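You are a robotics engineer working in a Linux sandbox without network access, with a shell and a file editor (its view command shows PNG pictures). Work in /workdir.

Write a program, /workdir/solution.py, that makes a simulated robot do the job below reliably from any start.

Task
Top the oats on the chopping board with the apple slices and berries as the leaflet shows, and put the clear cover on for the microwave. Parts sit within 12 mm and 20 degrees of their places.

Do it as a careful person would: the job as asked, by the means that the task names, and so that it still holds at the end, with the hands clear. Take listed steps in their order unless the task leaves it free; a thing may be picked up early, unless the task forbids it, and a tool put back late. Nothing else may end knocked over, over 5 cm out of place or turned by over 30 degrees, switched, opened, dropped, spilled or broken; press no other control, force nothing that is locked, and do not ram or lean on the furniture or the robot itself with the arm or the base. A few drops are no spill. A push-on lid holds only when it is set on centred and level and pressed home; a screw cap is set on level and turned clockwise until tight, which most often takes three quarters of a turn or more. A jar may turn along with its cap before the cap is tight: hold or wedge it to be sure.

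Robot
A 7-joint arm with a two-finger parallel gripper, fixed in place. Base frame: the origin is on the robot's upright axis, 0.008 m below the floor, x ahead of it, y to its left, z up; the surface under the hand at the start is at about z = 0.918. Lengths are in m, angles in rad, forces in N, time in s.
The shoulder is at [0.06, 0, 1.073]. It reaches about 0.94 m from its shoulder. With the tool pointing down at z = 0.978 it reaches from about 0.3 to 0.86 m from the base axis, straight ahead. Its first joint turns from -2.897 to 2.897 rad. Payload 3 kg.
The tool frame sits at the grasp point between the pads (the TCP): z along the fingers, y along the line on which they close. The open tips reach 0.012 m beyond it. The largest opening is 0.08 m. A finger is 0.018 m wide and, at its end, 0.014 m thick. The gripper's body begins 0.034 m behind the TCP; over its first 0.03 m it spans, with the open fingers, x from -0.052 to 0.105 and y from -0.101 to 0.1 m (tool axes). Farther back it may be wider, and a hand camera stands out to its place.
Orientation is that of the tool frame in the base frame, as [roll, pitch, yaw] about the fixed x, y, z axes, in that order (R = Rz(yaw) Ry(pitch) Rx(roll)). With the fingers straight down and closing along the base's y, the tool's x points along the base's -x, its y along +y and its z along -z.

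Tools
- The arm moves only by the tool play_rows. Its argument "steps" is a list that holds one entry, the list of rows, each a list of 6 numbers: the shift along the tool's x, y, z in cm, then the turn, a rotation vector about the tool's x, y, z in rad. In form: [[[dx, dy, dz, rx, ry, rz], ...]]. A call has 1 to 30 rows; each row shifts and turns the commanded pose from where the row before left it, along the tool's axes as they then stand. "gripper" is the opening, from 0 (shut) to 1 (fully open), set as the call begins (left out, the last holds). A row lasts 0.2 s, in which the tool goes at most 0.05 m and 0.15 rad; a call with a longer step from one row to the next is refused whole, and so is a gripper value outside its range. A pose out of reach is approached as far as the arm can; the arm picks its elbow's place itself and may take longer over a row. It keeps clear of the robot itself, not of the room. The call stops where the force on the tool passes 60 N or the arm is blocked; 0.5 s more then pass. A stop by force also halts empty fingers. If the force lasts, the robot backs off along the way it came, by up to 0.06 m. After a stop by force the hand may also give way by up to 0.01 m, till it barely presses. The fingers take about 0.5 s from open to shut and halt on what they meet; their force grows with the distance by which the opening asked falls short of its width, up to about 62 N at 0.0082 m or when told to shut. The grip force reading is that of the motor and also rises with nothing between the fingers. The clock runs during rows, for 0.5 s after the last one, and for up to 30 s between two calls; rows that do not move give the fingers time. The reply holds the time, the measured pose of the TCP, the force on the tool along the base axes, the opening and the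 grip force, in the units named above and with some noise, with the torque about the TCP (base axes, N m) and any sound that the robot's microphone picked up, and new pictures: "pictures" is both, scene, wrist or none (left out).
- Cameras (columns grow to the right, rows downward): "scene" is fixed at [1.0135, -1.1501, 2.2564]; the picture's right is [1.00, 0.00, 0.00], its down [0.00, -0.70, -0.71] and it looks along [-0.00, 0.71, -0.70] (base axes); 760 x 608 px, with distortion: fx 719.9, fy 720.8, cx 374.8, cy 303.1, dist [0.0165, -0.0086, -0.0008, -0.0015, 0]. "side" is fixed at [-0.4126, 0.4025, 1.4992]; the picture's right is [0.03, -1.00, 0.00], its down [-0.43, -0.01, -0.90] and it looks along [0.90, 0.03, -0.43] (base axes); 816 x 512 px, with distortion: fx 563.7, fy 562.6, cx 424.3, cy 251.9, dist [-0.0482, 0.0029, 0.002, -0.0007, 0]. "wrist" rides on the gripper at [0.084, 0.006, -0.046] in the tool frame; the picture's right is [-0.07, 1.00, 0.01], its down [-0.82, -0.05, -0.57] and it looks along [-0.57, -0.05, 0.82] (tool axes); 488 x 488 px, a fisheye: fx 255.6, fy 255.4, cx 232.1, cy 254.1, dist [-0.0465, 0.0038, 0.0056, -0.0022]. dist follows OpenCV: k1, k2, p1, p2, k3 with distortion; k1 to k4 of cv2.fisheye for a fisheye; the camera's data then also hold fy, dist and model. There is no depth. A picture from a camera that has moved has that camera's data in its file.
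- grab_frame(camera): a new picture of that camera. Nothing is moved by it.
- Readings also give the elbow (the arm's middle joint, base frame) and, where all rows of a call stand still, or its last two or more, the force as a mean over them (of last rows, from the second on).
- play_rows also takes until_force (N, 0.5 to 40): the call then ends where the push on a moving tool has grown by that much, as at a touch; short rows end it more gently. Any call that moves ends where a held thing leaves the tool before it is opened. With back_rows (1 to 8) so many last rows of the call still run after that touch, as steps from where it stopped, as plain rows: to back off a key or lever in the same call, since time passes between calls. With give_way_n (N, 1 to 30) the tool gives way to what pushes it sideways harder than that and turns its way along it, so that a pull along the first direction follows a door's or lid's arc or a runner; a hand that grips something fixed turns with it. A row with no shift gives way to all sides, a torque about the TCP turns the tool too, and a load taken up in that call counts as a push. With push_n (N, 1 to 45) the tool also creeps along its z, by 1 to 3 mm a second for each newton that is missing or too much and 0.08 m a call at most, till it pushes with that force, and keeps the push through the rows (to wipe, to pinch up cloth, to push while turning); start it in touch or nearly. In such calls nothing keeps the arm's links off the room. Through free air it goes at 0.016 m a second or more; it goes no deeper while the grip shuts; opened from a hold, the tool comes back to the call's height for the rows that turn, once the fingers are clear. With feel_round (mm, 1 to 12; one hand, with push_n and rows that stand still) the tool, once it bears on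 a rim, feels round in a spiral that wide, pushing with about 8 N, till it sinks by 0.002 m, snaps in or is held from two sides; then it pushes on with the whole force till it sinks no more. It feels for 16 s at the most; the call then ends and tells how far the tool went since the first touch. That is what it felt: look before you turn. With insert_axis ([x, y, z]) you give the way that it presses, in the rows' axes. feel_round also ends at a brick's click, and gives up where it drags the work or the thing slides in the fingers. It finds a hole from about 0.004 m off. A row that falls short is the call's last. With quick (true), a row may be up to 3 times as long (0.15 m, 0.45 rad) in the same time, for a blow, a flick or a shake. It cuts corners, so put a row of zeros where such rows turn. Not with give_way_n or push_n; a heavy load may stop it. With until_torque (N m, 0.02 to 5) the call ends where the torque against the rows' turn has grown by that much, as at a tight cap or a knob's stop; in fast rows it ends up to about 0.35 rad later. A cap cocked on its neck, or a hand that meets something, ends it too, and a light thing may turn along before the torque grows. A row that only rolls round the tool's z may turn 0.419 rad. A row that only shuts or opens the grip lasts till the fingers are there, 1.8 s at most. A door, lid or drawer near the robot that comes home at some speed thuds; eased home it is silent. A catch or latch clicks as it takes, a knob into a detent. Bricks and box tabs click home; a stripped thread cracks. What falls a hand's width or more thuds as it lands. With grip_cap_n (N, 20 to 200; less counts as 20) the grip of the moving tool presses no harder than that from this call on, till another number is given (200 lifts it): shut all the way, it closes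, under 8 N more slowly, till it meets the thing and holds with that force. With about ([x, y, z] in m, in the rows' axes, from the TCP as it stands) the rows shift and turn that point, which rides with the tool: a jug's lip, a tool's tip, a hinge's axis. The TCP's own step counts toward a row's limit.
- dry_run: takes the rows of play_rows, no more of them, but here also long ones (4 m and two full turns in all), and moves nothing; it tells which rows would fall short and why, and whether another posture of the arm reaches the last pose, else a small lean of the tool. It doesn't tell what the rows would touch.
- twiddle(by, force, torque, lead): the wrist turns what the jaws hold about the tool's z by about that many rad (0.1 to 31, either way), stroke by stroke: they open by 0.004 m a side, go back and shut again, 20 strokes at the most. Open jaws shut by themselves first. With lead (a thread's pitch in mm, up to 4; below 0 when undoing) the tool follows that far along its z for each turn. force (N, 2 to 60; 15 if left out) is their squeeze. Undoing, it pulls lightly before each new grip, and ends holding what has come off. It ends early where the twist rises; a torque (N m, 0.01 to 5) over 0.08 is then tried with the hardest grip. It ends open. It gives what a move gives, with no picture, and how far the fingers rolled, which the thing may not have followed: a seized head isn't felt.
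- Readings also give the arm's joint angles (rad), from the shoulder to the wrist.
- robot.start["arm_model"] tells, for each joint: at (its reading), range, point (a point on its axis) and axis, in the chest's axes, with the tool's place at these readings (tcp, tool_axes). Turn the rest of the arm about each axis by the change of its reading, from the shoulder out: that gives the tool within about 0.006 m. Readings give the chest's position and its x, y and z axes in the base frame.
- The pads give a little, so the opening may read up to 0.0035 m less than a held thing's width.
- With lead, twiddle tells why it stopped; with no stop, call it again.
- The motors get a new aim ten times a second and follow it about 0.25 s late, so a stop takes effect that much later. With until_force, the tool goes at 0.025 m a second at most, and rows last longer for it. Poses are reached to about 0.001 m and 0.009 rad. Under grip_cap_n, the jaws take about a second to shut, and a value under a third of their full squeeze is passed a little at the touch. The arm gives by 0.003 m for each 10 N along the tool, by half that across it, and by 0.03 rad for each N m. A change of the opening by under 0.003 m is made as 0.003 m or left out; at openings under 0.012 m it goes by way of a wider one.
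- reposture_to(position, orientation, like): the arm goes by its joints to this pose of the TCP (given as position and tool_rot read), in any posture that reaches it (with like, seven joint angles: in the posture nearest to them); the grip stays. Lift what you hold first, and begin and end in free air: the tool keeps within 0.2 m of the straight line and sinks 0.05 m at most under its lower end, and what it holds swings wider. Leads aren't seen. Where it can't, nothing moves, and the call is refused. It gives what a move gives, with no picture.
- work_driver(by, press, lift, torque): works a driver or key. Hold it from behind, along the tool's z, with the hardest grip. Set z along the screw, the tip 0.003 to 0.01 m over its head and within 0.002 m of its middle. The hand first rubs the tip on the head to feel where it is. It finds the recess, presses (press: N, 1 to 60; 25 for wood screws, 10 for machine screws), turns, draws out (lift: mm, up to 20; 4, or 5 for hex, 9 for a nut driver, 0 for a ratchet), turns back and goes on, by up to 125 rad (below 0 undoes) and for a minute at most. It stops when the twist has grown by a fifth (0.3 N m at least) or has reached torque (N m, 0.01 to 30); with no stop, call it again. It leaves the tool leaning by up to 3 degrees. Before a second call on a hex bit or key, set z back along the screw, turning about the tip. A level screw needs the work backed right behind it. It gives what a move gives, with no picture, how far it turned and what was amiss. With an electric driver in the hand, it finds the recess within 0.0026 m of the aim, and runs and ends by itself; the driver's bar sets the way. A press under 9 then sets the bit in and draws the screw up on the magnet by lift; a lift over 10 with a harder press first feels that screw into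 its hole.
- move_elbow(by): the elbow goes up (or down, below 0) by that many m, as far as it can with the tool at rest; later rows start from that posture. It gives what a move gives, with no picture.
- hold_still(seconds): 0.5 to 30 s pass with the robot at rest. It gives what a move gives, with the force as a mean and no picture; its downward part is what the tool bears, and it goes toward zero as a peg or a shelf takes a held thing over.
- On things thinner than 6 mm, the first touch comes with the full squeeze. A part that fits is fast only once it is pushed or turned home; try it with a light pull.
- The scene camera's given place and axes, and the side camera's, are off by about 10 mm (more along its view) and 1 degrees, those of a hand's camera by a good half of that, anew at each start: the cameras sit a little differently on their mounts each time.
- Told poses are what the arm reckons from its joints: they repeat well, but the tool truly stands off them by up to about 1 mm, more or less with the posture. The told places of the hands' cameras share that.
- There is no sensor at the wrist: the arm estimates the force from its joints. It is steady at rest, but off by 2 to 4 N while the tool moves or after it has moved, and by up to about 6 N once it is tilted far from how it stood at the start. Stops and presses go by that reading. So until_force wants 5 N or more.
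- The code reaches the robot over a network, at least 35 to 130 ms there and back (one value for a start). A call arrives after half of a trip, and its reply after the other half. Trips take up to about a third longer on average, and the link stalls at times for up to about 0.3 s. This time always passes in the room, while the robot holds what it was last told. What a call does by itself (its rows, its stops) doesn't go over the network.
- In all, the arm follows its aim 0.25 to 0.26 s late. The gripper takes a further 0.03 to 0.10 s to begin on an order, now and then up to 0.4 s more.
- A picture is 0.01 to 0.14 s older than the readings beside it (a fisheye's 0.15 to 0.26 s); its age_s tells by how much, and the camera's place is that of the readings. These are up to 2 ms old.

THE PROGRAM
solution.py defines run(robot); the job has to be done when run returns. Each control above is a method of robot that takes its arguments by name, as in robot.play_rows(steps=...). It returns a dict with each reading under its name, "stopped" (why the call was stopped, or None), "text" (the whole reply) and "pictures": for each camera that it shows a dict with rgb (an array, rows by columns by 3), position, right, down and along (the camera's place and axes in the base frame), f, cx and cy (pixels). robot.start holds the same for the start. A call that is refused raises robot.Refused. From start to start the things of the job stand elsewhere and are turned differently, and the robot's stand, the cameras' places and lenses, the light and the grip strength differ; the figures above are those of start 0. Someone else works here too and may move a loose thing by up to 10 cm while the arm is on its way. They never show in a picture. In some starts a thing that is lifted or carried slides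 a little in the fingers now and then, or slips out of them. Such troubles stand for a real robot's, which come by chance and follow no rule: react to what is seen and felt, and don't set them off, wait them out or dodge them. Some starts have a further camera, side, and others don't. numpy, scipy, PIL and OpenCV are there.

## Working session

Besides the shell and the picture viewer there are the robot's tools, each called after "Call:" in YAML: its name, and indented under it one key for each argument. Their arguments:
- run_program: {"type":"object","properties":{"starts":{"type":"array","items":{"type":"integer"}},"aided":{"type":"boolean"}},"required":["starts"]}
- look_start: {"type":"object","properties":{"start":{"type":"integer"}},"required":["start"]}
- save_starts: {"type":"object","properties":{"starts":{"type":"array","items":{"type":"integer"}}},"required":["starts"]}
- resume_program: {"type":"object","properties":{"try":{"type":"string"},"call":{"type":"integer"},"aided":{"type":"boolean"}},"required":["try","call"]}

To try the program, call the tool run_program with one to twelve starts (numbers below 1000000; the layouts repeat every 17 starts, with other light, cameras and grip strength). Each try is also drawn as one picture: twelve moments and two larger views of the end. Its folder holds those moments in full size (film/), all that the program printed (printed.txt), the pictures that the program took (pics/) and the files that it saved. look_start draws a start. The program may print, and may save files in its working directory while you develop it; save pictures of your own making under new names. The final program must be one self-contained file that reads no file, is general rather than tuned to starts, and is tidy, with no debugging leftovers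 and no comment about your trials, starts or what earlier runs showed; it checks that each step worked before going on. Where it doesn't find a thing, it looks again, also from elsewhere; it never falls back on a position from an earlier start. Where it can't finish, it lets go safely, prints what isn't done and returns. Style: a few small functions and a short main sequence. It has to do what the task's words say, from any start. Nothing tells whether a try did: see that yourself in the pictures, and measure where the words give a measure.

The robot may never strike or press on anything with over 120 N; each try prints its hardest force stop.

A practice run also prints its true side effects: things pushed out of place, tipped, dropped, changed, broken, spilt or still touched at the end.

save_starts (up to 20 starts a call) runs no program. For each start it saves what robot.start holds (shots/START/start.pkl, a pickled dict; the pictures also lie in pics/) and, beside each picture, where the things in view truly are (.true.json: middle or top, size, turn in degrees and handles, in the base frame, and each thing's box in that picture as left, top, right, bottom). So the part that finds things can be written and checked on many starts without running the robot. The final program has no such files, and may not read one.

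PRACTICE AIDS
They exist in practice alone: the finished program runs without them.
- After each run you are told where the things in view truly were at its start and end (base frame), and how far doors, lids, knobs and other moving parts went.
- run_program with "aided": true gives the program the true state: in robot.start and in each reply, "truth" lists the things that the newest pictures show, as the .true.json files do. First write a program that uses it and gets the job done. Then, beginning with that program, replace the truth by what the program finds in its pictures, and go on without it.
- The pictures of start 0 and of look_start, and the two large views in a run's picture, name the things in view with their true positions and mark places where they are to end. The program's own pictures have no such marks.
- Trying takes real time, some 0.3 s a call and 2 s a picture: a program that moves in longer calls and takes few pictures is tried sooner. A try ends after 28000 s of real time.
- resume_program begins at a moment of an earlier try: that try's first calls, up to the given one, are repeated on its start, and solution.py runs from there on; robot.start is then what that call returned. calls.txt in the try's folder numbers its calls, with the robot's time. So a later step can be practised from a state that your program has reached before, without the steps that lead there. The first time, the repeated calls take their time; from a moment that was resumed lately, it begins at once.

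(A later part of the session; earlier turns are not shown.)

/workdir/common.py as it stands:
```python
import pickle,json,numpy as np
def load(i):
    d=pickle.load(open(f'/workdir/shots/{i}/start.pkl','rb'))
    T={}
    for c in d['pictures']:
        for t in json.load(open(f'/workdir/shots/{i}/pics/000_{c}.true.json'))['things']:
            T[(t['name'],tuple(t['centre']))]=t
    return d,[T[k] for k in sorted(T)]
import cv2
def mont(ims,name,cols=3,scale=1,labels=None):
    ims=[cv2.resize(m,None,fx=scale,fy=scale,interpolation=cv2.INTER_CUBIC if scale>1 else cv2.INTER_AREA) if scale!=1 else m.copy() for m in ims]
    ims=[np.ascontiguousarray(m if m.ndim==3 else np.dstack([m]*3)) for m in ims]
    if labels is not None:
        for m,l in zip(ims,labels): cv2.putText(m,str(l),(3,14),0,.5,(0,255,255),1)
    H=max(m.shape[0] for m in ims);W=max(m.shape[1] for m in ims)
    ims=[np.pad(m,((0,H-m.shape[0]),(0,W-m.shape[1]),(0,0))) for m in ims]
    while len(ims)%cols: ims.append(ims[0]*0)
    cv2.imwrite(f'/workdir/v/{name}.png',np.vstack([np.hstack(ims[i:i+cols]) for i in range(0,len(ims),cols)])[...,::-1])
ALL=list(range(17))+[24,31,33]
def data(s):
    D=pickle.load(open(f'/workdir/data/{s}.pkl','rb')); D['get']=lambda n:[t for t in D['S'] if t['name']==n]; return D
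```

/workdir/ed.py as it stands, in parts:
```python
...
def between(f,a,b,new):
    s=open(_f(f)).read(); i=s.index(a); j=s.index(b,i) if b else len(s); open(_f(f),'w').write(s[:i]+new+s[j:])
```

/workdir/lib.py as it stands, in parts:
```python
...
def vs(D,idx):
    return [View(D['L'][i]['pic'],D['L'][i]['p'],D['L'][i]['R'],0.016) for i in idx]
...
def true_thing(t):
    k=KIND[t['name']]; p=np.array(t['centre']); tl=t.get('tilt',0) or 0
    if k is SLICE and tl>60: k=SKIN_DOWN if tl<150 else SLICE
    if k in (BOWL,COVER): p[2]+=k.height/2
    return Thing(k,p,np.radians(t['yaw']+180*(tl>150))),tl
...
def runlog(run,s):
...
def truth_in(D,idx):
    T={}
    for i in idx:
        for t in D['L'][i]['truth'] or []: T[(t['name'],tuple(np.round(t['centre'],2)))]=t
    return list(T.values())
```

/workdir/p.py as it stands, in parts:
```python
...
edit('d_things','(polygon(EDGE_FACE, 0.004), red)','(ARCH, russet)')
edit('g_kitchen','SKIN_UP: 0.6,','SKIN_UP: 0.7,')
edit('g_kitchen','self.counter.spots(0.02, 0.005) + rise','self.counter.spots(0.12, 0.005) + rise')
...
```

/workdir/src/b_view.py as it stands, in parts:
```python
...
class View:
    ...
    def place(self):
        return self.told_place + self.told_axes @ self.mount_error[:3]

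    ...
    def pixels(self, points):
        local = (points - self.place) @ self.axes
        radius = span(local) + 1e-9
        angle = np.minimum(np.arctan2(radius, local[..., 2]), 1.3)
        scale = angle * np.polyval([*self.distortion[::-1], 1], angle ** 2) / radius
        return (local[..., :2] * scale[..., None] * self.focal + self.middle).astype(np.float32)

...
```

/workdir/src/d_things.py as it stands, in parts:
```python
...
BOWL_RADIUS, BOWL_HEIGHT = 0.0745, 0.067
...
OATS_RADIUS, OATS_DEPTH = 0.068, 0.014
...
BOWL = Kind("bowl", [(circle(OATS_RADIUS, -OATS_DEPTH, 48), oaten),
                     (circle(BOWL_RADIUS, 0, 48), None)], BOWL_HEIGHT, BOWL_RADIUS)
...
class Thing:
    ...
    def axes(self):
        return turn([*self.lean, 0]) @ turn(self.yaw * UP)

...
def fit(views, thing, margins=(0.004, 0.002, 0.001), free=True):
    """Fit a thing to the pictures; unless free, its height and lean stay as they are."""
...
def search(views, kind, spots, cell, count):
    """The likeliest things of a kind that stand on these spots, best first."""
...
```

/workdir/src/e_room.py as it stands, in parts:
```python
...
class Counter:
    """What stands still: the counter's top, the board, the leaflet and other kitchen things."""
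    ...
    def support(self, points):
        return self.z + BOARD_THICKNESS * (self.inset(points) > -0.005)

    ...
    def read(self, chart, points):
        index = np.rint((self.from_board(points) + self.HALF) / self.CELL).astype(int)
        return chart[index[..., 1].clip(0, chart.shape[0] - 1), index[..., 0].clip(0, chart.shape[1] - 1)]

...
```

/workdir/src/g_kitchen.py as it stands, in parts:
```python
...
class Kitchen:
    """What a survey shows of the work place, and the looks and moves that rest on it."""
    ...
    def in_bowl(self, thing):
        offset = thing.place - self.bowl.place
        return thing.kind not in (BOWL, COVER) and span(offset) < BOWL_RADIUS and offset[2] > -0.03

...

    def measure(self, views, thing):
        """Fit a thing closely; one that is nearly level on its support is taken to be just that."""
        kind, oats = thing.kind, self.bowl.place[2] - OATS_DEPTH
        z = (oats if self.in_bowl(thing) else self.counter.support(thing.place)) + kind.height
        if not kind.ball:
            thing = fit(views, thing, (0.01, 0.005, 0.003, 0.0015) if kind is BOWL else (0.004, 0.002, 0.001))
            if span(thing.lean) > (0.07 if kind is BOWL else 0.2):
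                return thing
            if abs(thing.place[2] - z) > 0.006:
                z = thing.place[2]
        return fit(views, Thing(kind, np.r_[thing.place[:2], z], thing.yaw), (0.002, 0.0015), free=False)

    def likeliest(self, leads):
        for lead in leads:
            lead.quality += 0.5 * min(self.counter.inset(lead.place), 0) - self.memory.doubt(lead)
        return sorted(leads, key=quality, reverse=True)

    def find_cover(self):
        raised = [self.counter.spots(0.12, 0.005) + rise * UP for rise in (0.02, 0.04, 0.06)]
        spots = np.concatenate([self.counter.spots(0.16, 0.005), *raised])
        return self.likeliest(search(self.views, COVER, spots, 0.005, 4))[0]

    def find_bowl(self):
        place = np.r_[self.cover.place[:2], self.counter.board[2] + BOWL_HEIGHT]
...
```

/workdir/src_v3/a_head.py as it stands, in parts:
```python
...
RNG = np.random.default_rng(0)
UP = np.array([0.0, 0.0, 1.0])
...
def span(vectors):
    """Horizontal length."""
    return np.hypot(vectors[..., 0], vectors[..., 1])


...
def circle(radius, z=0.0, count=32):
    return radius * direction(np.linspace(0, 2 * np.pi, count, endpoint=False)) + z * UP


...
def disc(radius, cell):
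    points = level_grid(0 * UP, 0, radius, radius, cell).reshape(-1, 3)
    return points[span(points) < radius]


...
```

```bash
cd /workdir; cat dev.py; cat mk.sh odd.sh; cat lib.py; ls runs | tail -12; tail -40 runs/036*118*/log.txt
```

```text
# ======== development wrapper
import pickle, sys, traceback
_LOG=[]; _T={'truth':[], 'all':[]}
np.set_printoptions(suppress=True,precision=4,linewidth=200)
_N={'bowl':'oat bowl','cover':'microwave cover'}
def _d(t):
    s=f"{t.kind.name[:5]}{'(skin)' if t.kind is SKIN_DOWN else '(skinup)' if t.kind is SKIN_UP else ''} {t.place.round(4)} y{np.degrees(t.yaw):.0f} l{np.degrees(span(t.lean)):.0f} q{t.quality:.2f}"
    c=[x for x in _T['truth'] if x['name']==_N.get(t.kind.name,t.kind.name)]
    if c:
        x=min(c,key=lambda x:span(x['centre']-t.place)); p=t.place-(t.axes[:,2]*t.kind.height/2 if t.kind in (BOWL,COVER) else 0)
        s+=f" err{((p-x['centre'])*1000).round(1)} tilt{x.get('tilt')}"
    return s
def _p(p):
    e=np.degrees(Rotation.from_matrix(p.axes).as_euler('ZYX')); return f"{p.place.round(4)} h{e[0]:.0f} p{-e[1]:.0f} r{np.degrees(wrap(np.radians(e[2])-np.pi)):.0f} w{np.degrees(wrist_turn(p)):.0f}"
def _wrap(obj,name,after):
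    f=getattr(obj,name) if obj else globals()[name]
    def g(*a,**k):
        r=f(*a,**k); after(r,*a,**k); return r
    setattr(obj,name,g) if obj else globals().__setitem__(name,g)
_T['n']=0
def _play(r,arm,rows=None,**k):
    s=arm.state; _T['n']+=1
    if s.get('truth') and 'pictures' in k: _T['truth']=s['truth']
    if s['stopped']: print('  STOP',_T['n'],s['stopped'],s['position'],s['force'],s['grip_width'],s['grasp_force'])
    if 'gripper' in k: print(f"  g{k['gripper']*80:.1f}>{s['grip_width']*1000:.1f}@{s['grasp_force']}",end='')
_wrap(Arm,'play',_play)
def _look(r,arm,**k):
    _LOG.append(dict(tag=[f.name for f in traceback.extract_stack() if f.name not in('g','_look')][-3:],pic=arm.state['pictures']['wrist'],p=arm.pose.place,R=arm.pose.axes,truth=arm.state.get('truth'),w=arm.opening,n=_T['n'],t=arm.state['time'],f=arm.state['grasp_force']))
_wrap(Arm,'look',_look)
def _reach(r,arm,*s):
    _T['n']+=1
    if not r: print('  unreachable',_p(s[1]),_p(s[-1]))
_wrap(Arm,'reaches',_reach)
_wrap(Arm,'go',lambda r,a,*s,**k: r or a.state['stopped'] or traceback.extract_stack()[-3].name=='survey_views' or print('\n  SHORT',traceback.extract_stack()[-3].name,_p(a.pose),'for',_p(s[-1]),a.state['joint angles']))
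_wrap(Kitchen,'measure',lambda r,k,v,t: print(f'\n  m{len(_LOG)}',_d(r),end=''))
_wrap(Kitchen,'take_stock',lambda r,k: print('\nSURVEY',_T['n'],round(k.counter.z,4),round(np.degrees(k.counter.ahead)),*['\n   '+_d(t).split(' err')[0] for t in k.things]))
_fit=fit
def _keep(r,*a,**k): _T['fit']=r
_wrap(None,'fit',_keep)
def _slid(k):
    t=k.held; c=[x for x in _T['truth'] if t and x['name']==_N.get(t.kind.name,t.kind.name)]
    if not c: return ''
    x=min(c,key=lambda x:np.linalg.norm(x['centre']-k.arm.pose.place)); d=((x['centre']-k.arm.pose.place)@k.arm.pose.axes-_T['in'])*1000
    return f' SLID{d.round(0)}' if np.linalg.norm(d[[0,2]])>2.8 else ''
def _took(r,k,t,g): _T['in']=(t.place-(t.axes[:,2]*t.kind.height/2 if t.kind in (BOWL,COVER) else 0)-k.arm.pose.place)@k.arm.pose.axes
_wrap(None,'take',_took)
_wrap(Kitchen,'glance_at_bowl',lambda r,k,**a: print((f' B{len(_LOG)}False' if not r else ' B')+_slid(k),end=''))
_wrap(Kitchen,'glance',lambda r,k,t,*a: t.kind is BOWL or print(f'\n  glance{len(_LOG)}',r if not isinstance(r,float) else round(r*1000,1),_d(_T['fit']),'grip',k.arm.opening,k.arm.state['grasp_force']))
_wrap(None,'plan',lambda r,k,t,gs,g: print('\nPLAN',_T['n'],'t',k.arm.state['time'],t.kind.name,r and f"{_p(r[0].pose)} wd{r[0].width} sl{r[0].slack} c{r[0].cost:.2f} -> {_p(r[1])}"))
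_wrap(None,'descend',lambda r,arm,p,*a: print('  down',((arm.pose.place-p.place)*1000).round(1),arm.state['force'],end=''))
_run=run
def run(robot):
    out=sys.stdout; sys.stdout=open('log.txt','w')
    try: _run(robot)
    except Exception: traceback.print_exc(file=sys.stdout)
    finally:
        sys.stdout.close(); sys.stdout=out; pickle.dump(dict(L=_LOG,fix=View.mount_error,end=[robot.grab_frame(camera=c).get('truth') for c in ('wrist','scene')]),open('log.pkl','wb'))
    import re
    print(' / '.join(re.findall(r'(?:Looking again|Not in place|Nothing is|The oats are|\w*Error).*',open('log.txt').read()))[-700:])
cd /workdir; if [ "$1" = final ]; then cat src/*.py > solution.py; else cat src/*.py dev.py > solution.py; fi; python3 -c "import solution"; wc -l solution.py
cd /workdir; python3 ev.py $1; for d in runs/$1_start*; do s=${d##*start}; python3 lg.py $1 $s | grep -E "SLID|Look|STOP|SHORT|False|Error|None" | sed -E "s/ g[0-9.]+>[0-9.]+@0\.[0-2]//g; s/^/$s: /"; done
from common import *
import glob,time,sys
exec(''.join(open(f).read() for f in sorted(glob.glob('/workdir/src/*.py'))))
def vs(D,idx):
    return [View(D['L'][i]['pic'],D['L'][i]['p'],D['L'][i]['R'],0.016) for i in idx]
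np.set_printoptions(suppress=True,precision=3,linewidth=200)
show=lambda M: np.clip(np.nan_to_num(np.exp(M)-8),0,255).astype(np.uint8)
KIND={'apple slice':SLICE,'raspberry':RASPBERRY,'blackberry':BLACKBERRY,'oat bowl':BOWL,'microwave cover':COVER}
def true_thing(t):
    k=KIND[t['name']]; p=np.array(t['centre']); tl=t.get('tilt',0) or 0
    if k is SLICE and tl>60: k=SKIN_DOWN if tl<150 else SLICE
    if k in (BOWL,COVER): p[2]+=k.height/2
    return Thing(k,p,np.radians(t['yaw']+180*(tl>150))),tl
class FakeArm(Arm):
    def __init__(s): s.state=dict(position=[.4,.4,1.1],tool_rot=[np.pi,0,np.pi],grip_width=.03,grasp_force=0); s.lens=np.array([.09,0,-.045])
    def reaches(s,*a): return True
def fake(s):
    import os
    D=data(s); k=Kitchen.__new__(Kitchen); k.arm=FakeArm(); k.held=None; k.load=np.zeros((0,3)); k.memory=Memory([]); k.carried=[]
    f=f'/workdir/data/counter{s}.pkl'; k.counter=Counter.__new__(Counter)
    if not os.path.exists(f):
        View.mount_error=np.zeros(6); V=vs(D,range(14)); C=Counter(V); pickle.dump(vars(C),open(f,'wb'))
    vars(k.counter).update(pickle.load(open(f,'rb'))); View.mount_error=D['fix']
    T=[true_thing(t)[0] for t in D['S'] if t['name'] in KIND]
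    k.bowl=[t for t in T if t.kind is BOWL][0]; k.cover=[t for t in T if t.kind is COVER][0]; k.fruit=[t for t in T if t.kind not in (BOWL,COVER)]
    return k,D
def pp(p):
    e=np.degrees(Rotation.from_matrix(p.axes).as_euler('ZYX')); return f"z{p.place[2]:.4f} h{e[0]:.0f} p{-e[1]:.0f} w{np.degrees(wrist_turn(p)):.0f}"
def why(k,t):
    best=[]
    for g in ways_to_take(t):
        P=np.array([g.pose.place+u*(g.pose.hover.place-g.pose.place)+k.arm.hand(g.width+g.slack)@g.pose.axes.T for u in (0,.4,.7)]).reshape(1,-1,3)
        r=[x.min() for x in k.counter.rooms(P)+[x.room(P) for x in k.things if x is not t]]; r=np.r_[r[:5],min(r[5:])]
        if np.isfinite(strain(g.pose)+strain(g.pose.hover)): best.append((r.min(),pp(g.pose)[8:],g.width,tuple(np.minimum(r,9).round(1).tolist())))
    lf=-((t.place-k.counter.leaflet_foot)@direction(k.counter.ahead))
    return f"\n      {t.kind.name} r{span(t.place-SHOULDER):.3f} inset{k.counter.inset(t.place):.3f} bowl{span(t.place-k.bowl.place):.3f} leaf{lf:.3f} {max(best)[1:] if best else 'unreach'}\n"
def runlog(run,s):
    D=pickle.load(open(glob.glob(f'/workdir/runs/{run}_start{s}/log.pkl')[0],'rb')); View.mount_error=D['fix']
    S=[];prev=False
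    for i,l in enumerate(D['L']):
        on='survey_views' in l['tag']
        if on and not prev: S.append([])
        if on: S[-1].append(i)
        prev=on
    D['surveys']=S; return D
def truth_in(D,idx):
    T={}
    for i in idx:
        for t in D['L'][i]['truth'] or []: T[(t['name'],tuple(np.round(t['centre'],2)))]=t
    return list(T.values())
034_start116
034_start200
034_start201
034_start202
034_start203
034_start204
034_start206
035_start116
036_start118
036_start200
036_start203
036_start220
  m76 apple [0.4738 0.2483 0.967 ] y62 l0 q0.99 err[ 0.8  0.3 -0. ] tilt180
  m76 apple [0.4753 0.1773 0.967 ] y301 l0 q0.99 err[ 0.3  0.3 -0. ] tilt0
  m76 apple [0.4136 0.2101 0.967 ] y183 l0 q0.91 err[-0.4  1.1 -0. ] tilt0
  m76 black [0.4993 0.2136 0.97  ] y0 l0 q0.99 err[ 0.3  0.6 -0. ] tilt0
  m79 black [0.5959 0.4577 0.931 ] y0 l0 q1.00 err[-0.1  0.7 -1. ] tilt0
PLAN 332 t 527.6 blackberry [0.5959 0.4577 0.935 ] h-90 p-0 r-0 w50 wd0.022 sl0.013 c0.00 -> [0.4311 0.2489 0.975 ] h-58 p-0 r0 w88
  g35.0>34.6@0.2
  glance80 True black [0.5959 0.4588 0.931 ] y0 l0 q1.00 err[-0.1  1.8 -1. ] tilt0 grip 0.0346 0.1
  down [-0.5  0.2 -0.5] [0.4, -0.2, 2.5]  g28.0>27.6@0.0  g25.2>24.4@0.0  g22.0>21.6@1.5 B  down [0.6 0.2 0.4] [0.9, -0.7, 1.9] B  g25.0>24.7@0.1
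  m85 bowl [0.4538 0.2075 0.9728] y0 l4 q0.63 err[-0.2 -1.   0.4] tilt0
  m85 raspb [0.4499 0.2126 0.9693] y0 l0 q0.86 err[-0.1  0.6  0.3] tilt0
  m85 apple [0.4733 0.2481 0.9668] y62 l0 q0.99 err[ 0.3  0.1 -0.2] tilt180
  m85 apple [0.4752 0.1772 0.9668] y302 l0 q0.99 err[ 0.2  0.2 -0.2] tilt0
  m85 apple [0.4136 0.2101 0.9668] y183 l0 q0.97 err[-0.4  1.1 -0.2] tilt0
  m85 black [0.4992 0.2134 0.9698] y0 l0 q0.97 err[ 0.2  0.4 -0.2] tilt0
  m85 black [0.432  0.2499 0.9698] y0 l0 q0.95 err[-0.   0.9 -0.2] tilt0
  m88 black [0.5333 0.5927 0.917 ] y0 l0 q0.93 err[ 0.3  0.7 -0. ] tilt0
PLAN 372 t 582.1 blackberry [0.5333 0.5927 0.921 ] h-135 p-0 r0 w-6 wd0.022 sl0.013 c0.03 -> [0.4331 0.169  0.9719] h-118 p-0 r0 w38
  g35.0>34.6@0.1
  glance89 True black [0.5338 0.593  0.917 ] y0 l0 q0.89 err[ 0.8  1.  -0. ] tilt0 grip 0.0346 0.0
  down [0.2 0.  0.4] [0.0, -0.6, 2.6]  g28.0>27.8@0.1  g25.4>24.7@0.0  g22.3>21.8@0.7  g26.8>26.8@0.0  g24.4>23.9@0.0  g21.5>21.3@2.6 B  STOP 391 stopped in row 1: the force on the tool changed by as much as was asked; the commanded pose now lies on the row's line, as far along as the tool got [0.433, 0.1692, 0.9744] [-0.5, -0.2, 2.9] 0.0213 3.3
  down [-0.1  0.2  2.5] [-0.5, -0.2, 2.9] B  g25.0>25.2@0.1
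  m94 bowl [0.4546 0.2083 0.9733] y0 l4 q0.58 err[ 0.6 -0.4  0.9] tilt0
  m94 raspb [0.4503 0.2129 0.9698] y0 l0 q0.86 err[ 0.3 -0.1  0.8] tilt0
  m94 apple [0.4739 0.2486 0.9673] y62 l0 q0.99 err[-0.1  0.6  0.3] tilt180
  m94 apple [0.4758 0.1774 0.9673] y300 l0 q0.99 err[0.8 0.4 0.3] tilt0
  m94 apple [0.4147 0.2105 0.9673] y183 l0 q0.99 err[0.7 1.5 0.3] tilt0
  m94 black [0.4994 0.2135 0.9703] y0 l0 q0.99 err[0.4 0.5 0.3] tilt0
  m94 black [0.4322 0.1676 0.9703] y0 l0 q0.99 err[0.2 0.6 0.3] tilt0
  m94 black [0.4323 0.25   0.9703] y0 l0 q0.97 err[0.3 1.  0.3] tilt0
  m97 cover [0.3582 0.4966 0.986 ] y0 l0 q0.95 err[ 0.2  0.6 -0. ] tilt0
PLAN 412 t 633.7 cover [0.3582 0.4966 0.981 ] h-75 p-0 r0 w46 wd0.028 sl0.02 c0.00 -> [0.4547 0.2044 1.0282] h-103 p-4 r-1 w50
  g48.0>48.1@0.0
  glance98 True cover [0.3581 0.4965 0.986 ] y0 l0 q0.79 err[ 0.1  0.5 -0. ] tilt0 grip 0.0481 0.1
  down [-0.2 -0.5 -0.8] [0.9, -0.7, 1.9]  g0.0>25.7@20.0 B  down [-0.2 -0.1  0.3] [0.9, -0.5, 1.3]  g35.0>34.6@0.1
  m102 cover [0.4519 0.2022 1.0328] y0 l0 q0.91 err[-1.1 -1.8 -0.2] tilt4
  m102 apple [0.4765 0.1774 0.9673] y299 l0 q0.73 err[1.5 0.4 0.3] tilt0
  m102 apple [0.4151 0.2102 0.9673] y184 l0 q0.73 err[1.1 1.2 0.3] tilt0
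  m102 apple [0.4737 0.2479 0.9673] y63 l0 q0.69 err[-0.3 -0.1  0.3] tilt180
  m102 black [0.4992 0.2128 0.9703] y0 l0 q0.63 err[ 0.2 -0.2  0.3] tilt0The oats are topped and covered.
```

```bash
cd /workdir; export OMP_NUM_THREADS=1 OPENBLAS_NUM_THREADS=1; grep "bowl \[" runs/036_start118/log.txt; cat common.py; cat > t36.py <<'E'
from lib import *
D=runlog('036',118); V=vs(D,[91,92,93])
b=Thing(BOWL,np.array([0.4546,0.2083,0.9733]))
f=fit(V,b,(0.01,0.005,0.003,0.0015)); print(f.place,np.degrees(f.lean),f.quality)
g=fit(V,Thing(BOWL,np.r_[f.place[:2],0.973]),(0.002,0.0015),free=False); print(g.place,g.quality)
ims=[]
for v in V:
    im=cv2.resize(v.rgb,None,fx=2,fy=2,interpolation=cv2.INTER_CUBIC)
    for t,c in((f,(255,0,0)),(g,(0,0,255))):
        for o,_ in BOWL.outlines:
            for p in v.pixels(t.place+o@t.axes.T): cv2.circle(im,tuple((p*2+.5).astype(int)),1,c,-1)
    c=(v.pixels(b.place)*2).astype(int); x=np.clip(c[0]-300,0,376); y=np.clip(c[1]-300,0,376)
    ims.append(im[y:y+600,x:x+600])
mont(ims,'b118',3,1)
E
python3 t36.py
```

```text
  m17 bowl [0.4536 0.2108 0.973 ] y0 l0 q0.72 err[-0.4 -0.2  0.5] tilt0
   bowl [0.4536 0.2108 0.973 ] y212 l0 q0.72 
  m26 bowl [0.4541 0.2118 0.973 ] y0 l0 q0.73 err[0.1 0.8 0.5] tilt0
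  m33 bowl [0.4544 0.2114 0.973 ] y0 l0 q0.71 err[0.4 0.4 0.5] tilt0
  m42 bowl [0.4539 0.2111 0.973 ] y0 l0 q0.67 err[-0.1  0.1  0.5] tilt0
  m49 bowl [0.454 0.211 0.973] y0 l0 q0.69 err[-0.  -0.   0.5] tilt0
  m58 bowl [0.4542 0.212  0.973 ] y0 l0 q0.65 err[0.2 1.  0.5] tilt0
  m67 bowl [0.4542 0.2115 0.973 ] y0 l0 q0.64 err[0.2 0.5 0.5] tilt0
  m76 bowl [0.4544 0.2116 0.973 ] y0 l0 q0.63 err[0.4 0.6 0.5] tilt0
  m85 bowl [0.4538 0.2075 0.9728] y0 l4 q0.63 err[-0.2 -1.   0.4] tilt0
  m94 bowl [0.4546 0.2083 0.9733] y0 l4 q0.58 err[ 0.6 -0.4  0.9] tilt0
import pickle,json,numpy as np
def load(i):
    d=pickle.load(open(f'/workdir/shots/{i}/start.pkl','rb'))
    T={}
    for c in d['pictures']:
        for t in json.load(open(f'/workdir/shots/{i}/pics/000_{c}.true.json'))['things']:
            T[(t['name'],tuple(t['centre']))]=t
    return d,[T[k] for k in sorted(T)]
import cv2
def mont(ims,name,cols=3,scale=1,labels=None):
    ims=[cv2.resize(m,None,fx=scale,fy=scale,interpolation=cv2.INTER_CUBIC if scale>1 else cv2.INTER_AREA) if scale!=1 else m.copy() for m in ims]
    ims=[np.ascontiguousarray(m if m.ndim==3 else np.dstack([m]*3)) for m in ims]
    if labels is not None:
        for m,l in zip(ims,labels): cv2.putText(m,str(l),(3,14),0,.5,(0,255,255),1)
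    H=max(m.shape[0] for m in ims);W=max(m.shape[1] for m in ims)
    ims=[np.pad(m,((0,H-m.shape[0]),(0,W-m.shape[1]),(0,0))) for m in ims]
    while len(ims)%cols: ims.append(ims[0]*0)
    cv2.imwrite(f'/workdir/v/{name}.png',np.vstack([np.hstack(ims[i:i+cols]) for i in range(0,len(ims),cols)])[...,::-1])
ALL=list(range(17))+[24,31,33]
def data(s):
    D=pickle.load(open(f'/workdir/data/{s}.pkl','rb')); D['get']=lambda n:[t for t in D['S'] if t['name']==n]; return D
[0.455 0.212 0.973] [0.31  0.103] 0.6024551447565847
[0.455 0.212 0.973] 0.6089081919370937
```

View /workdir/v/b118.png

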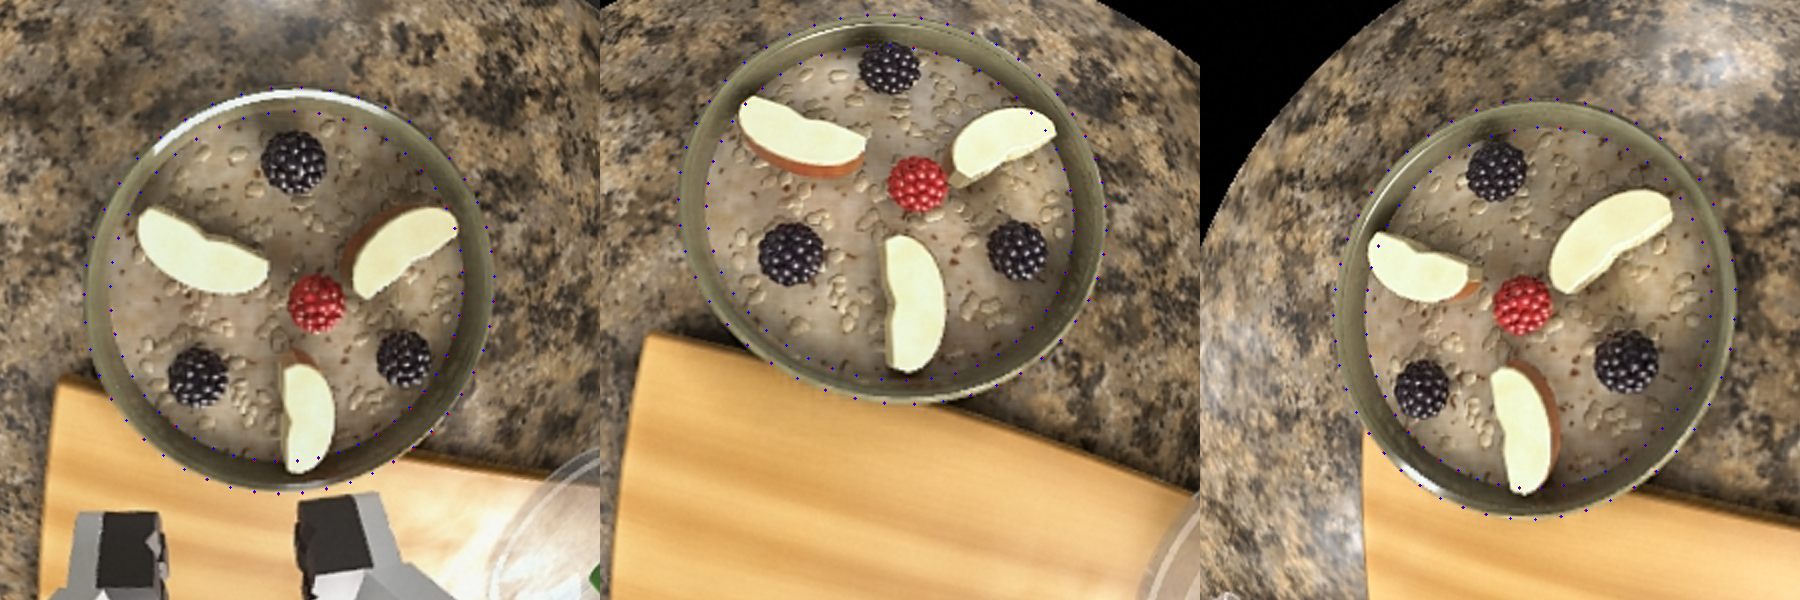

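```bash
cd /workdir; export OMP_NUM_THREADS=1 OPENBLAS_NUM_THREADS=1; grep -H "m[0-9]* bowl \[" runs/0[23]*/log.txt | grep -v " l0 q.* tilt0" | sed 's/runs.//; s/.log.txt//' | cut -c1-130 | head -60; cat ev.py; cat ed.py
```

```text
020_start116:  m182 bowl [0.7189 0.424  0.9717] y0 l9 q0.25 err[277.6  -7.7  -8.4] tilt0Looking again: the bowl is not where it wa
021_start113:  m70 bowl [0.5043 0.4191 1.0001] y0 l5 q0.77 err[ 0.4 -0.3  0.7] tilt0
021_start113:  m141 bowl [0.583  0.3394 0.9911] y0 l21 q0.23 err[ 73.  -72.4  -6.2] tilt0  down [-0.2  0.6  0.1] [0.0, 0.1, 0.1]  
027_start108:  m30 bowl [0.4742 0.41   0.99  ] y0 l6 q0.75 err[-1.2 -1.8  0.7] tilt0
027_start115:  m17 bowl [0.4486 0.3013 0.9788] y0 l15 q0.75 err[-0.4 -0.2  0.4] tilt15
031_start111:  m226 bowl [0.4366 0.517  1.0054] y0 l8 q0.58 err[ 0.1 -9.2  6.3] tilt0
031_start111:  m304 bowl [0.4371 0.5194 1.0045] y0 l12 q0.52 err[ 1.1 -8.9  5.7] tilt0
031_start111:  m326 bowl [0.4335 0.5193 1.0035] y0 l13 q0.54 err[-0.8 -8.8  4.9] tilt0
033_start215:  m49 bowl [0.4917 0.4281 0.9988] y0 l4 q0.75 err[ 0.5 -0.5 -0.7] tilt0
033_start217:  m17 bowl [0.4527 0.3068 0.9793] y0 l17 q0.69 err[-0.6  1.7 -0.8] tilt18
034_start200:  m17 bowl [0.4524 0.3062 0.9801] y0 l16 q0.70 err[0.8 1.4 0.9] tilt17
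034_start203:  m17 bowl [0.4737 0.2275 0.9785] y0 l10 q0.87 err[ 0.3  1.1 -0.5] tilt11
034_start203:  m100 bowl [0.6042 0.3965 0.973 ] y0 l4 q0.75 err[-0.9  0.9  0.6] tilt0
036_start118:  m85 bowl [0.4538 0.2075 0.9728] y0 l4 q0.63 err[-0.2 -1.   0.4] tilt0
036_start118:  m94 bowl [0.4546 0.2083 0.9733] y0 l4 q0.58 err[ 0.6 -0.4  0.9] tilt0
036_start200:  m17 bowl [0.4521 0.3058 0.9809] y0 l16 q0.73 err[0.6 1.2 1.7] tilt17
036_start203:  m17 bowl [0.4741 0.2274 0.9784] y0 l10 q0.87 err[ 0.5  1.1 -0.6] tilt11
036_start220:  m17 bowl [0.4823 0.2349 0.9803] y0 l12 q0.78 err[ 0.9  0.7 -0.6] tilt14
036_start220:  m21 bowl [0.4753 0.1785 0.9739] y0 l4 q0.78 err[ 0.9 -1.   1.5] tilt0
"""judge aided runs from the last truth in their logs"""
import sys,glob,pickle,numpy as np,re
def judge(T,ahead):
    g=lambda n:[t for t in T if t['name']==n]; b=np.array(g('oat bowl')[0]['centre']); out=[]; ok=True
    for n,r,a,z in [('apple slice',.039,k*120,.0275) for k in range(3)]+[('raspberry',0,0,.03)]+[('blackberry',.044,60+k*120,.0305) for k in range(3)]+[('microwave cover',0,0,.0575)]:
        a+=ahead; p=b+[r*np.cos(np.radians(a)),r*np.sin(np.radians(a)),z]; t=min(g(n) or [dict(centre=b*0,yaw=0)],key=lambda t:np.linalg.norm(t['centre']-p))
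        e=np.linalg.norm(t['centre']-p)*1000; tl=t.get('tilt') or 0; y=(t['yaw']-a+180+180*(tl>170))%360-180 if 'slice' in n else 0
        ok&=e<12 and abs(y)<20 and ('berry' in n or tl<10 or tl>170) and ('cover' not in n or abs(t['centre'][2]-p[2])<.003)
        out.append(f"{n[0]}{e:.0f}"+(f"/{y:.0f}d" if abs(y)>3 else '')+(f"/t{tl}" if tl else ''))
    return ('OK  ' if ok else 'FAIL ')+' '.join(out)
if __name__=='__main__':
  for d in sorted(glob.glob(f'runs/{sys.argv[1]}_*'),key=lambda d:int(re.findall(r'start(\d+)',d)[0])):
    D=pickle.load(open(d+'/log.pkl','rb')); txt=open(d+'/log.txt').read(); T=[t for e in D['end'] for t in e or []]
    for l in D['L'][::-1]:
        have={t['name'] for t in T}; T+=[t for t in l['truth'] or [] if t['name'] not in have]
    print(d[9:],judge(T,[t for t in T if t['name']=='oat bowl'][0]['yaw']+90) if T else '','| pinch',' '.join(re.findall(r'g(?:1\d|2[012])\.\d>(\d+\.\d@(?:[1-9]\d*\.\d))',txt)),'|',''.join(x[0] for x in re.findall(r'PLAN \d+ t \S+ (\w+)',txt.replace('bowl','Obowl'))),'stops',txt.count('STOP'),'unreach',txt.count('unreach'))
def _f(f): return f if '.' in f else f'/workdir/src/{f}.py'
def edit(f,a,b):
    s=open(_f(f)).read(); assert s.count(a)==1,(f,a,s.count(a)); open(_f(f),'w').write(s.replace(a,b))
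def between(f,a,b,new):
    s=open(_f(f)).read(); i=s.index(a); j=s.index(b,i) if b else len(s); open(_f(f),'w').write(s[:i]+new+s[j:])
```

```bash
cd /workdir; export OMP_NUM_THREADS=1 OPENBLAS_NUM_THREADS=1; cat > t37.py <<'E'
from lib import *
for run,s,n in [('021',113,70),('027',108,30),('027',115,17),('033',215,49),('033',217,17),('034',200,17),('034',203,17),('034',203,100),('036',118,85),('036',118,94),('036',203,17),('036',220,17),('036',220,21),('031',111,226),('031',111,304)]:
    D=runlog(run,s); V=vs(D,range(n-3,n)); t=[t for t in truth_in(D,[n-1]) if t['name']=='oat bowl'][0]; b,tl=true_thing(t); out=[]
    for k in range(4):
        f=fit(V,Thing(BOWL,b.place+RNG.normal(0,.004,3)*[1,1,0]),(0.01,0.005,0.003,0.0015))
        g=fit(V,Thing(BOWL,f.place),(0.004,0.002,0.0015),free=False)
        out.append(f"l{np.degrees(span(f.lean)):.0f} {f.quality:.2f}/{g.quality:.2f} e{1000*span(g.place-b.place):.1f}")
    print(run,s,n,'tilt',tl,' | '.join(out))
E
python3 t37.py
```

```text
021 113 70 tilt 0 l5 0.77/0.75 e0.9 | l5 0.77/0.75 e0.9 | l5 0.77/0.75 e0.9 | l5 0.77/0.74 e0.9
027 108 30 tilt 0 l1 0.85/0.85 e0.9 | l1 0.85/0.85 e0.9 | l4 0.82/0.85 e1.0 | l4 0.79/0.85 e1.0
027 115 17 tilt 15 l17 0.75/0.44 e12.8 | l15 0.75/0.44 e12.9 | l15 0.75/0.44 e12.9 | l16 0.73/0.44 e12.9
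033 215 49 tilt 0 l4 0.75/0.73 e0.8 | l4 0.75/0.73 e0.8 | l4 0.75/0.73 e0.8 | l3 0.75/0.73 e0.8
033 217 17 tilt 18 l20 0.71/0.31 e3.7 | l20 0.71/0.31 e3.7 | l20 0.71/0.31 e3.7 | l16 0.65/0.31 e9.7
034 200 17 tilt 17 l16 0.70/0.37 e4.2 | l16 0.70/0.37 e4.3 | l15 0.70/0.37 e4.2 | l16 0.69/0.37 e4.2
034 203 17 tilt 11 l10 0.86/0.54 e1.5 | l10 0.87/0.54 e1.4 | l10 0.87/0.54 e1.4 | l10 0.87/0.54 e1.5
034 203 100 tilt 0 l2 0.77/0.77 e0.7 | l3 0.74/0.74 e0.3 | l3 0.74/0.74 e0.3 | l3 0.77/0.76 e0.6
036 118 85 tilt 0 l4 0.62/0.64 e0.7 | l4 0.65/0.64 e0.6 | l4 0.64/0.64 e0.6 | l4 0.62/0.64 e0.6
036 118 94 tilt 0 l1 0.60/0.60 e1.2 | l0 0.61/0.60 e1.2 | l4 0.58/0.61 e1.2 | l1 0.59/0.60 e1.2
036 203 17 tilt 11 l10 0.87/0.54 e1.5 | l10 0.87/0.54 e1.5 | l10 0.87/0.54 e1.5 | l10 0.87/0.54 e1.5
036 220 17 tilt 14 l13 0.79/0.48 e11.4 | l12 0.79/0.48 e11.4 | l11 0.78/0.48 e11.5 | l11 0.78/0.48 e11.5
036 220 21 tilt 0 l5 0.78/0.76 e0.3 | l2 0.77/0.76 e0.3 | l4 0.78/0.76 e0.3 | l3 0.77/0.76 e0.3
031 111 226 tilt 0 l1 0.71/0.71 e0.6 | l2 0.71/0.71 e0.6 | l1 0.72/0.71 e0.6 | l8 0.59/0.54 e10.9
031 111 304 tilt 0 l12 0.56/0.52 e10.9 | l12 0.56/0.52 e10.9 | l2 0.72/0.72 e0.9 | l12 0.56/0.52 e10.9
```

```bash
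cd /workdir; export OMP_NUM_THREADS=1 OPENBLAS_NUM_THREADS=1; cp -r src src_v4; python3 - <<'E'
from ed import *
between('g_kitchen','    def measure(self, views, thing):','    def likeliest','''    def measure(self, views, thing):
        """Fit a thing closely; one that is nearly level on its support is taken to be just that."""
        kind, oats = thing.kind, self.bowl.place[2] - OATS_DEPTH
        if kind is BOWL:
            return self.measure_bowl(views, thing)
        z = (oats if self.in_bowl(thing) else self.counter.support(thing.place)) + kind.height
        if not kind.ball:
            thing = fit(views, thing)
            if span(thing.lean) > 0.2:
                return thing
            if abs(thing.place[2] - z) > 0.006:
                z = thing.place[2]
        return fit(views, Thing(kind, np.r_[thing.place[:2], z], thing.yaw), (0.002, 0.0015), free=False)

    def measure_bowl(self, views, lead):
        margins = (0.01, 0.005, 0.003, 0.0015)
        leaning = fit(views, lead, margins)
        places = [np.r_[place[:2], self.counter.support(place) + BOWL_HEIGHT]
                  for place in (lead.place, leaning.place)]
        level = max((fit(views, Thing(BOWL, place), margins[1:], free=False) for place in places), key=quality)
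        return leaning if leaning.quality > level.quality + 0.1 else level

''')
E
cat > t38.py <<'E'
from lib import *
import re
jobs=[a.split('_') for a in sys.argv[1:]]
for run,s in jobs:
    D=runlog(run,s); txt=open(f'runs/{run}_start{s}/log.txt').read(); ns=[int(n) for n in re.findall(r'm(\d+) bowl',txt)]
    k=Kitchen.__new__(Kitchen); S=D['surveys'][0]; k.counter=Counter(vs(D,range(S[-1]+1))); out=[]
    for n in ns[::max(1,len(ns)//9)]:
        T=[t for t in truth_in(D,[n-1]) if t['name']=='oat bowl']
        if not T: continue
        V=vs(D,range(n-3,n)); b,tl=true_thing(T[0]); k.bowl=b
        lead=search(V,BOWL,b.place+RNG.normal(0,.003,3)*[1,1,0]-BOWL_HEIGHT*UP+disc(.12,.008),.008,1)[0]
        m=k.measure(V,lead); e=1000*span(m.place-m.axes[:,2]*.0335-T[0]['centre'])
        out.append(f"{e:.1f}/{m.quality:.2f}"+(f"/l{np.degrees(span(m.lean)):.0f}t{tl}" if tl or span(m.lean) else ''))
    print(run,s,*out,flush=True)
E
(python3 t38.py 031_111 036_118 033_215 036_220 033_208 > /tmp/a.txt &  python3 t38.py 034_111 033_207 033_205 034_203 033_217 > /tmp/b.txt; wait); cat /tmp/a.txt /tmp/b.txt
```

```text
031 111 0.6/0.82 0.5/0.83 0.2/0.81 0.2/0.80 0.2/0.80 0.3/0.81 1.0/0.80 0.4/0.77 0.7/0.81 0.5/0.71 0.4/0.73 0.8/0.72 0.2/0.76
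036 118 0.5/0.72 0.8/0.73 0.6/0.71 0.2/0.67 0.0/0.69 1.1/0.65 0.6/0.64 0.7/0.63 0.7/0.64 1.1/0.61
033 215 0.1/0.84 0.1/0.84 0.4/0.82 0.1/0.81 0.6/0.74 0.5/0.75 0.2/0.77 0.2/0.75 0.5/0.73 0.4/0.71 0.3/0.74 0.6/0.70
036 220 1.2/0.78/l11t14 0.3/0.76 0.4/0.82 0.3/0.77 0.0/0.80 0.6/0.78 0.4/0.78 0.2/0.71 0.2/0.73 0.1/0.72 0.5/0.76 0.3/0.72
033 208 0.8/0.84 1.0/0.84 0.7/0.86 0.5/0.82 0.5/0.85 0.5/0.83 0.6/0.77 0.3/0.82 0.7/0.83 0.7/0.77
034 111 0.6/0.85 0.7/0.78 1.0/0.81 1.1/0.81 1.0/0.82 1.0/0.84 1.2/0.82 1.1/0.80 1.1/0.82 0.9/0.80 0.6/0.75 1.2/0.75
033 207 0.6/0.79 0.4/0.81 0.6/0.81 0.5/0.77 0.3/0.77 0.5/0.76 0.1/0.78 0.7/0.78 0.3/0.75 0.7/0.77
033 205 0.5/0.91 0.4/0.89 0.5/0.84 0.4/0.82 0.6/0.84 0.4/0.87 0.4/0.87 0.6/0.86
034 203 1.2/0.87/l10t11 1.4/0.86/l1t0 0.9/0.86/l1t0 0.8/0.86/l1t0 0.9/0.85/l1t0 1.0/0.85/l1t0 0.7/0.86/l1t0 1.2/0.85/l0t0 1.1/0.85/l1t0
033 217 0.8/0.71/l20t18 0.6/0.81 0.6/0.83 0.6/0.81 0.8/0.81 0.5/0.79 0.8/0.78 0.9/0.76 0.4/0.74 0.0/0.73 0.8/0.73 0.9/0.70
```

```bash
cd /workdir; sh mk.sh; sed -n 95,115p runs/034_start116/calls.txt | cut -c1-150; python3 - <<'E'
import pickle
D=pickle.load(open('/workdir/runs/034_start116/log.pkl','rb'))
print([(l['n'],l['t'],l['tag'][-1]) for l in D['L'] if 85<l['n']<125])
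E
```

```text
1490 solution.py
95 178.6 s play_rows
96 180.0 s play_rows
97 181.8 s play_rows
98 182.7 s play_rows
99 183.7 s play_rows
100 185.2 s play_rows
101 186.2 s play_rows
102 187.1 s play_rows
103 188.1 s play_rows
104 189.4 s play_rows
105 196.0 s play_rows
106 197.7 s play_rows
107 198.5 s play_rows
108 201.2 s play_rows
109 202.8 s play_rows
110 204.6 s play_rows
111 205.5 s play_rows
112 209.7 s play_rows
113 210.5 s play_rows
114 212.2 s play_rows
115 213.0 s play_rows
[(87, 161.3, 'look_round'), (94, 175.3, 'glance'), (107, 198.5, 'find_board'), (109, 202.8, 'find_board'), (111, 205.5, 'find_board'), (113, 210.5, 'survey_views'), (115, 213.0, 'survey_views'), (117, 215.3, 'survey_views'), (119, 217.8, 'survey_views'), (121, 224.6, 'survey_views'), (123, 226.9, 'survey_views')]
```

Call:
resume_program:
  try: "034_start116"
  call: 107
  aided: true

```text
start 116: the program ran to its end; ended at 1528 s after 749 calls; force stops 0; side effects: none; picture: runs/037_start116/film.png
truly, at the start (base frame, m): oat bowl middle [0.474, 0.44, 0.947], turned -32.0 degrees; apple slice middle [0.29, 0.42, 0.909], turned 117.0 degrees; blackberry middle [0.564, 0.561, 0.911], turned -101.0 degrees; apple slice middle [0.626, 0.474, 0.908], turned -39.0 degrees; blackberry middle [0.663, 0.341, 0.911], turned -77.0 degrees; apple slice middle [0.485, 0.26, 0.908], turned 33.0 degrees; blackberry middle [0.468, 0.614, 0.911], turned 60.0 degrees; raspberry middle [0.434, 0.637, 0.911], turned -11.0 degrees; microwave cover middle [0.321, 0.58, 0.946], turned 180.0 degrees; apple middle [0.155, 0.628, 0.933], turned -55.0 degrees
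truly, at the end (base frame, m): oat bowl middle [0.465, 0.369, 0.947], turned -31.0 degrees; apple slice middle [0.422, 0.369, 0.974], turned 179.0 degrees; blackberry middle [0.444, 0.33, 0.977], turned -87.0 degrees; apple slice middle [0.486, 0.333, 0.974], turned -61.0 degrees; blackberry middle [0.444, 0.407, 0.978], turned -78.0 degrees; apple slice middle [0.486, 0.403, 0.974], turned 58.0 degrees; blackberry middle [0.508, 0.368, 0.978], turned 0.0 degrees; raspberry middle [0.461, 0.368, 0.977], turned 130.0 degrees; microwave cover middle [0.464, 0.368, 1.005], turned 149.0 degrees; chopping board middle [0.436, 0.474, 0.907], turned -40.0 degrees; leaflet middle [0.49, 0.767, 1.037], turned -40.0 degrees; apple middle [0.155, 0.628, 0.933], turned -55.0 degrees; spoon middle [0.722, 0.582, 0.908], turned -115.0 degrees
truly, parts that move: kitchen scale tare button slides from 0 (shut) to 2 (open) mm: -0 at the start, -0 to -0 on the way, -0 at the end
Looking again: stopped in row 2: the held thing left the tool; the commanded pose is now the measured one. / Looking again: the blackberry is no longer where it was. / Looking again: the blackberry is not where it was seen. / Looking again: the blackberry is not where it was seen. / Looking again: the blackberry is not where it was seen. / Looking again: the blackberry is not where it was seen. / The oats are topped and covered.
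```

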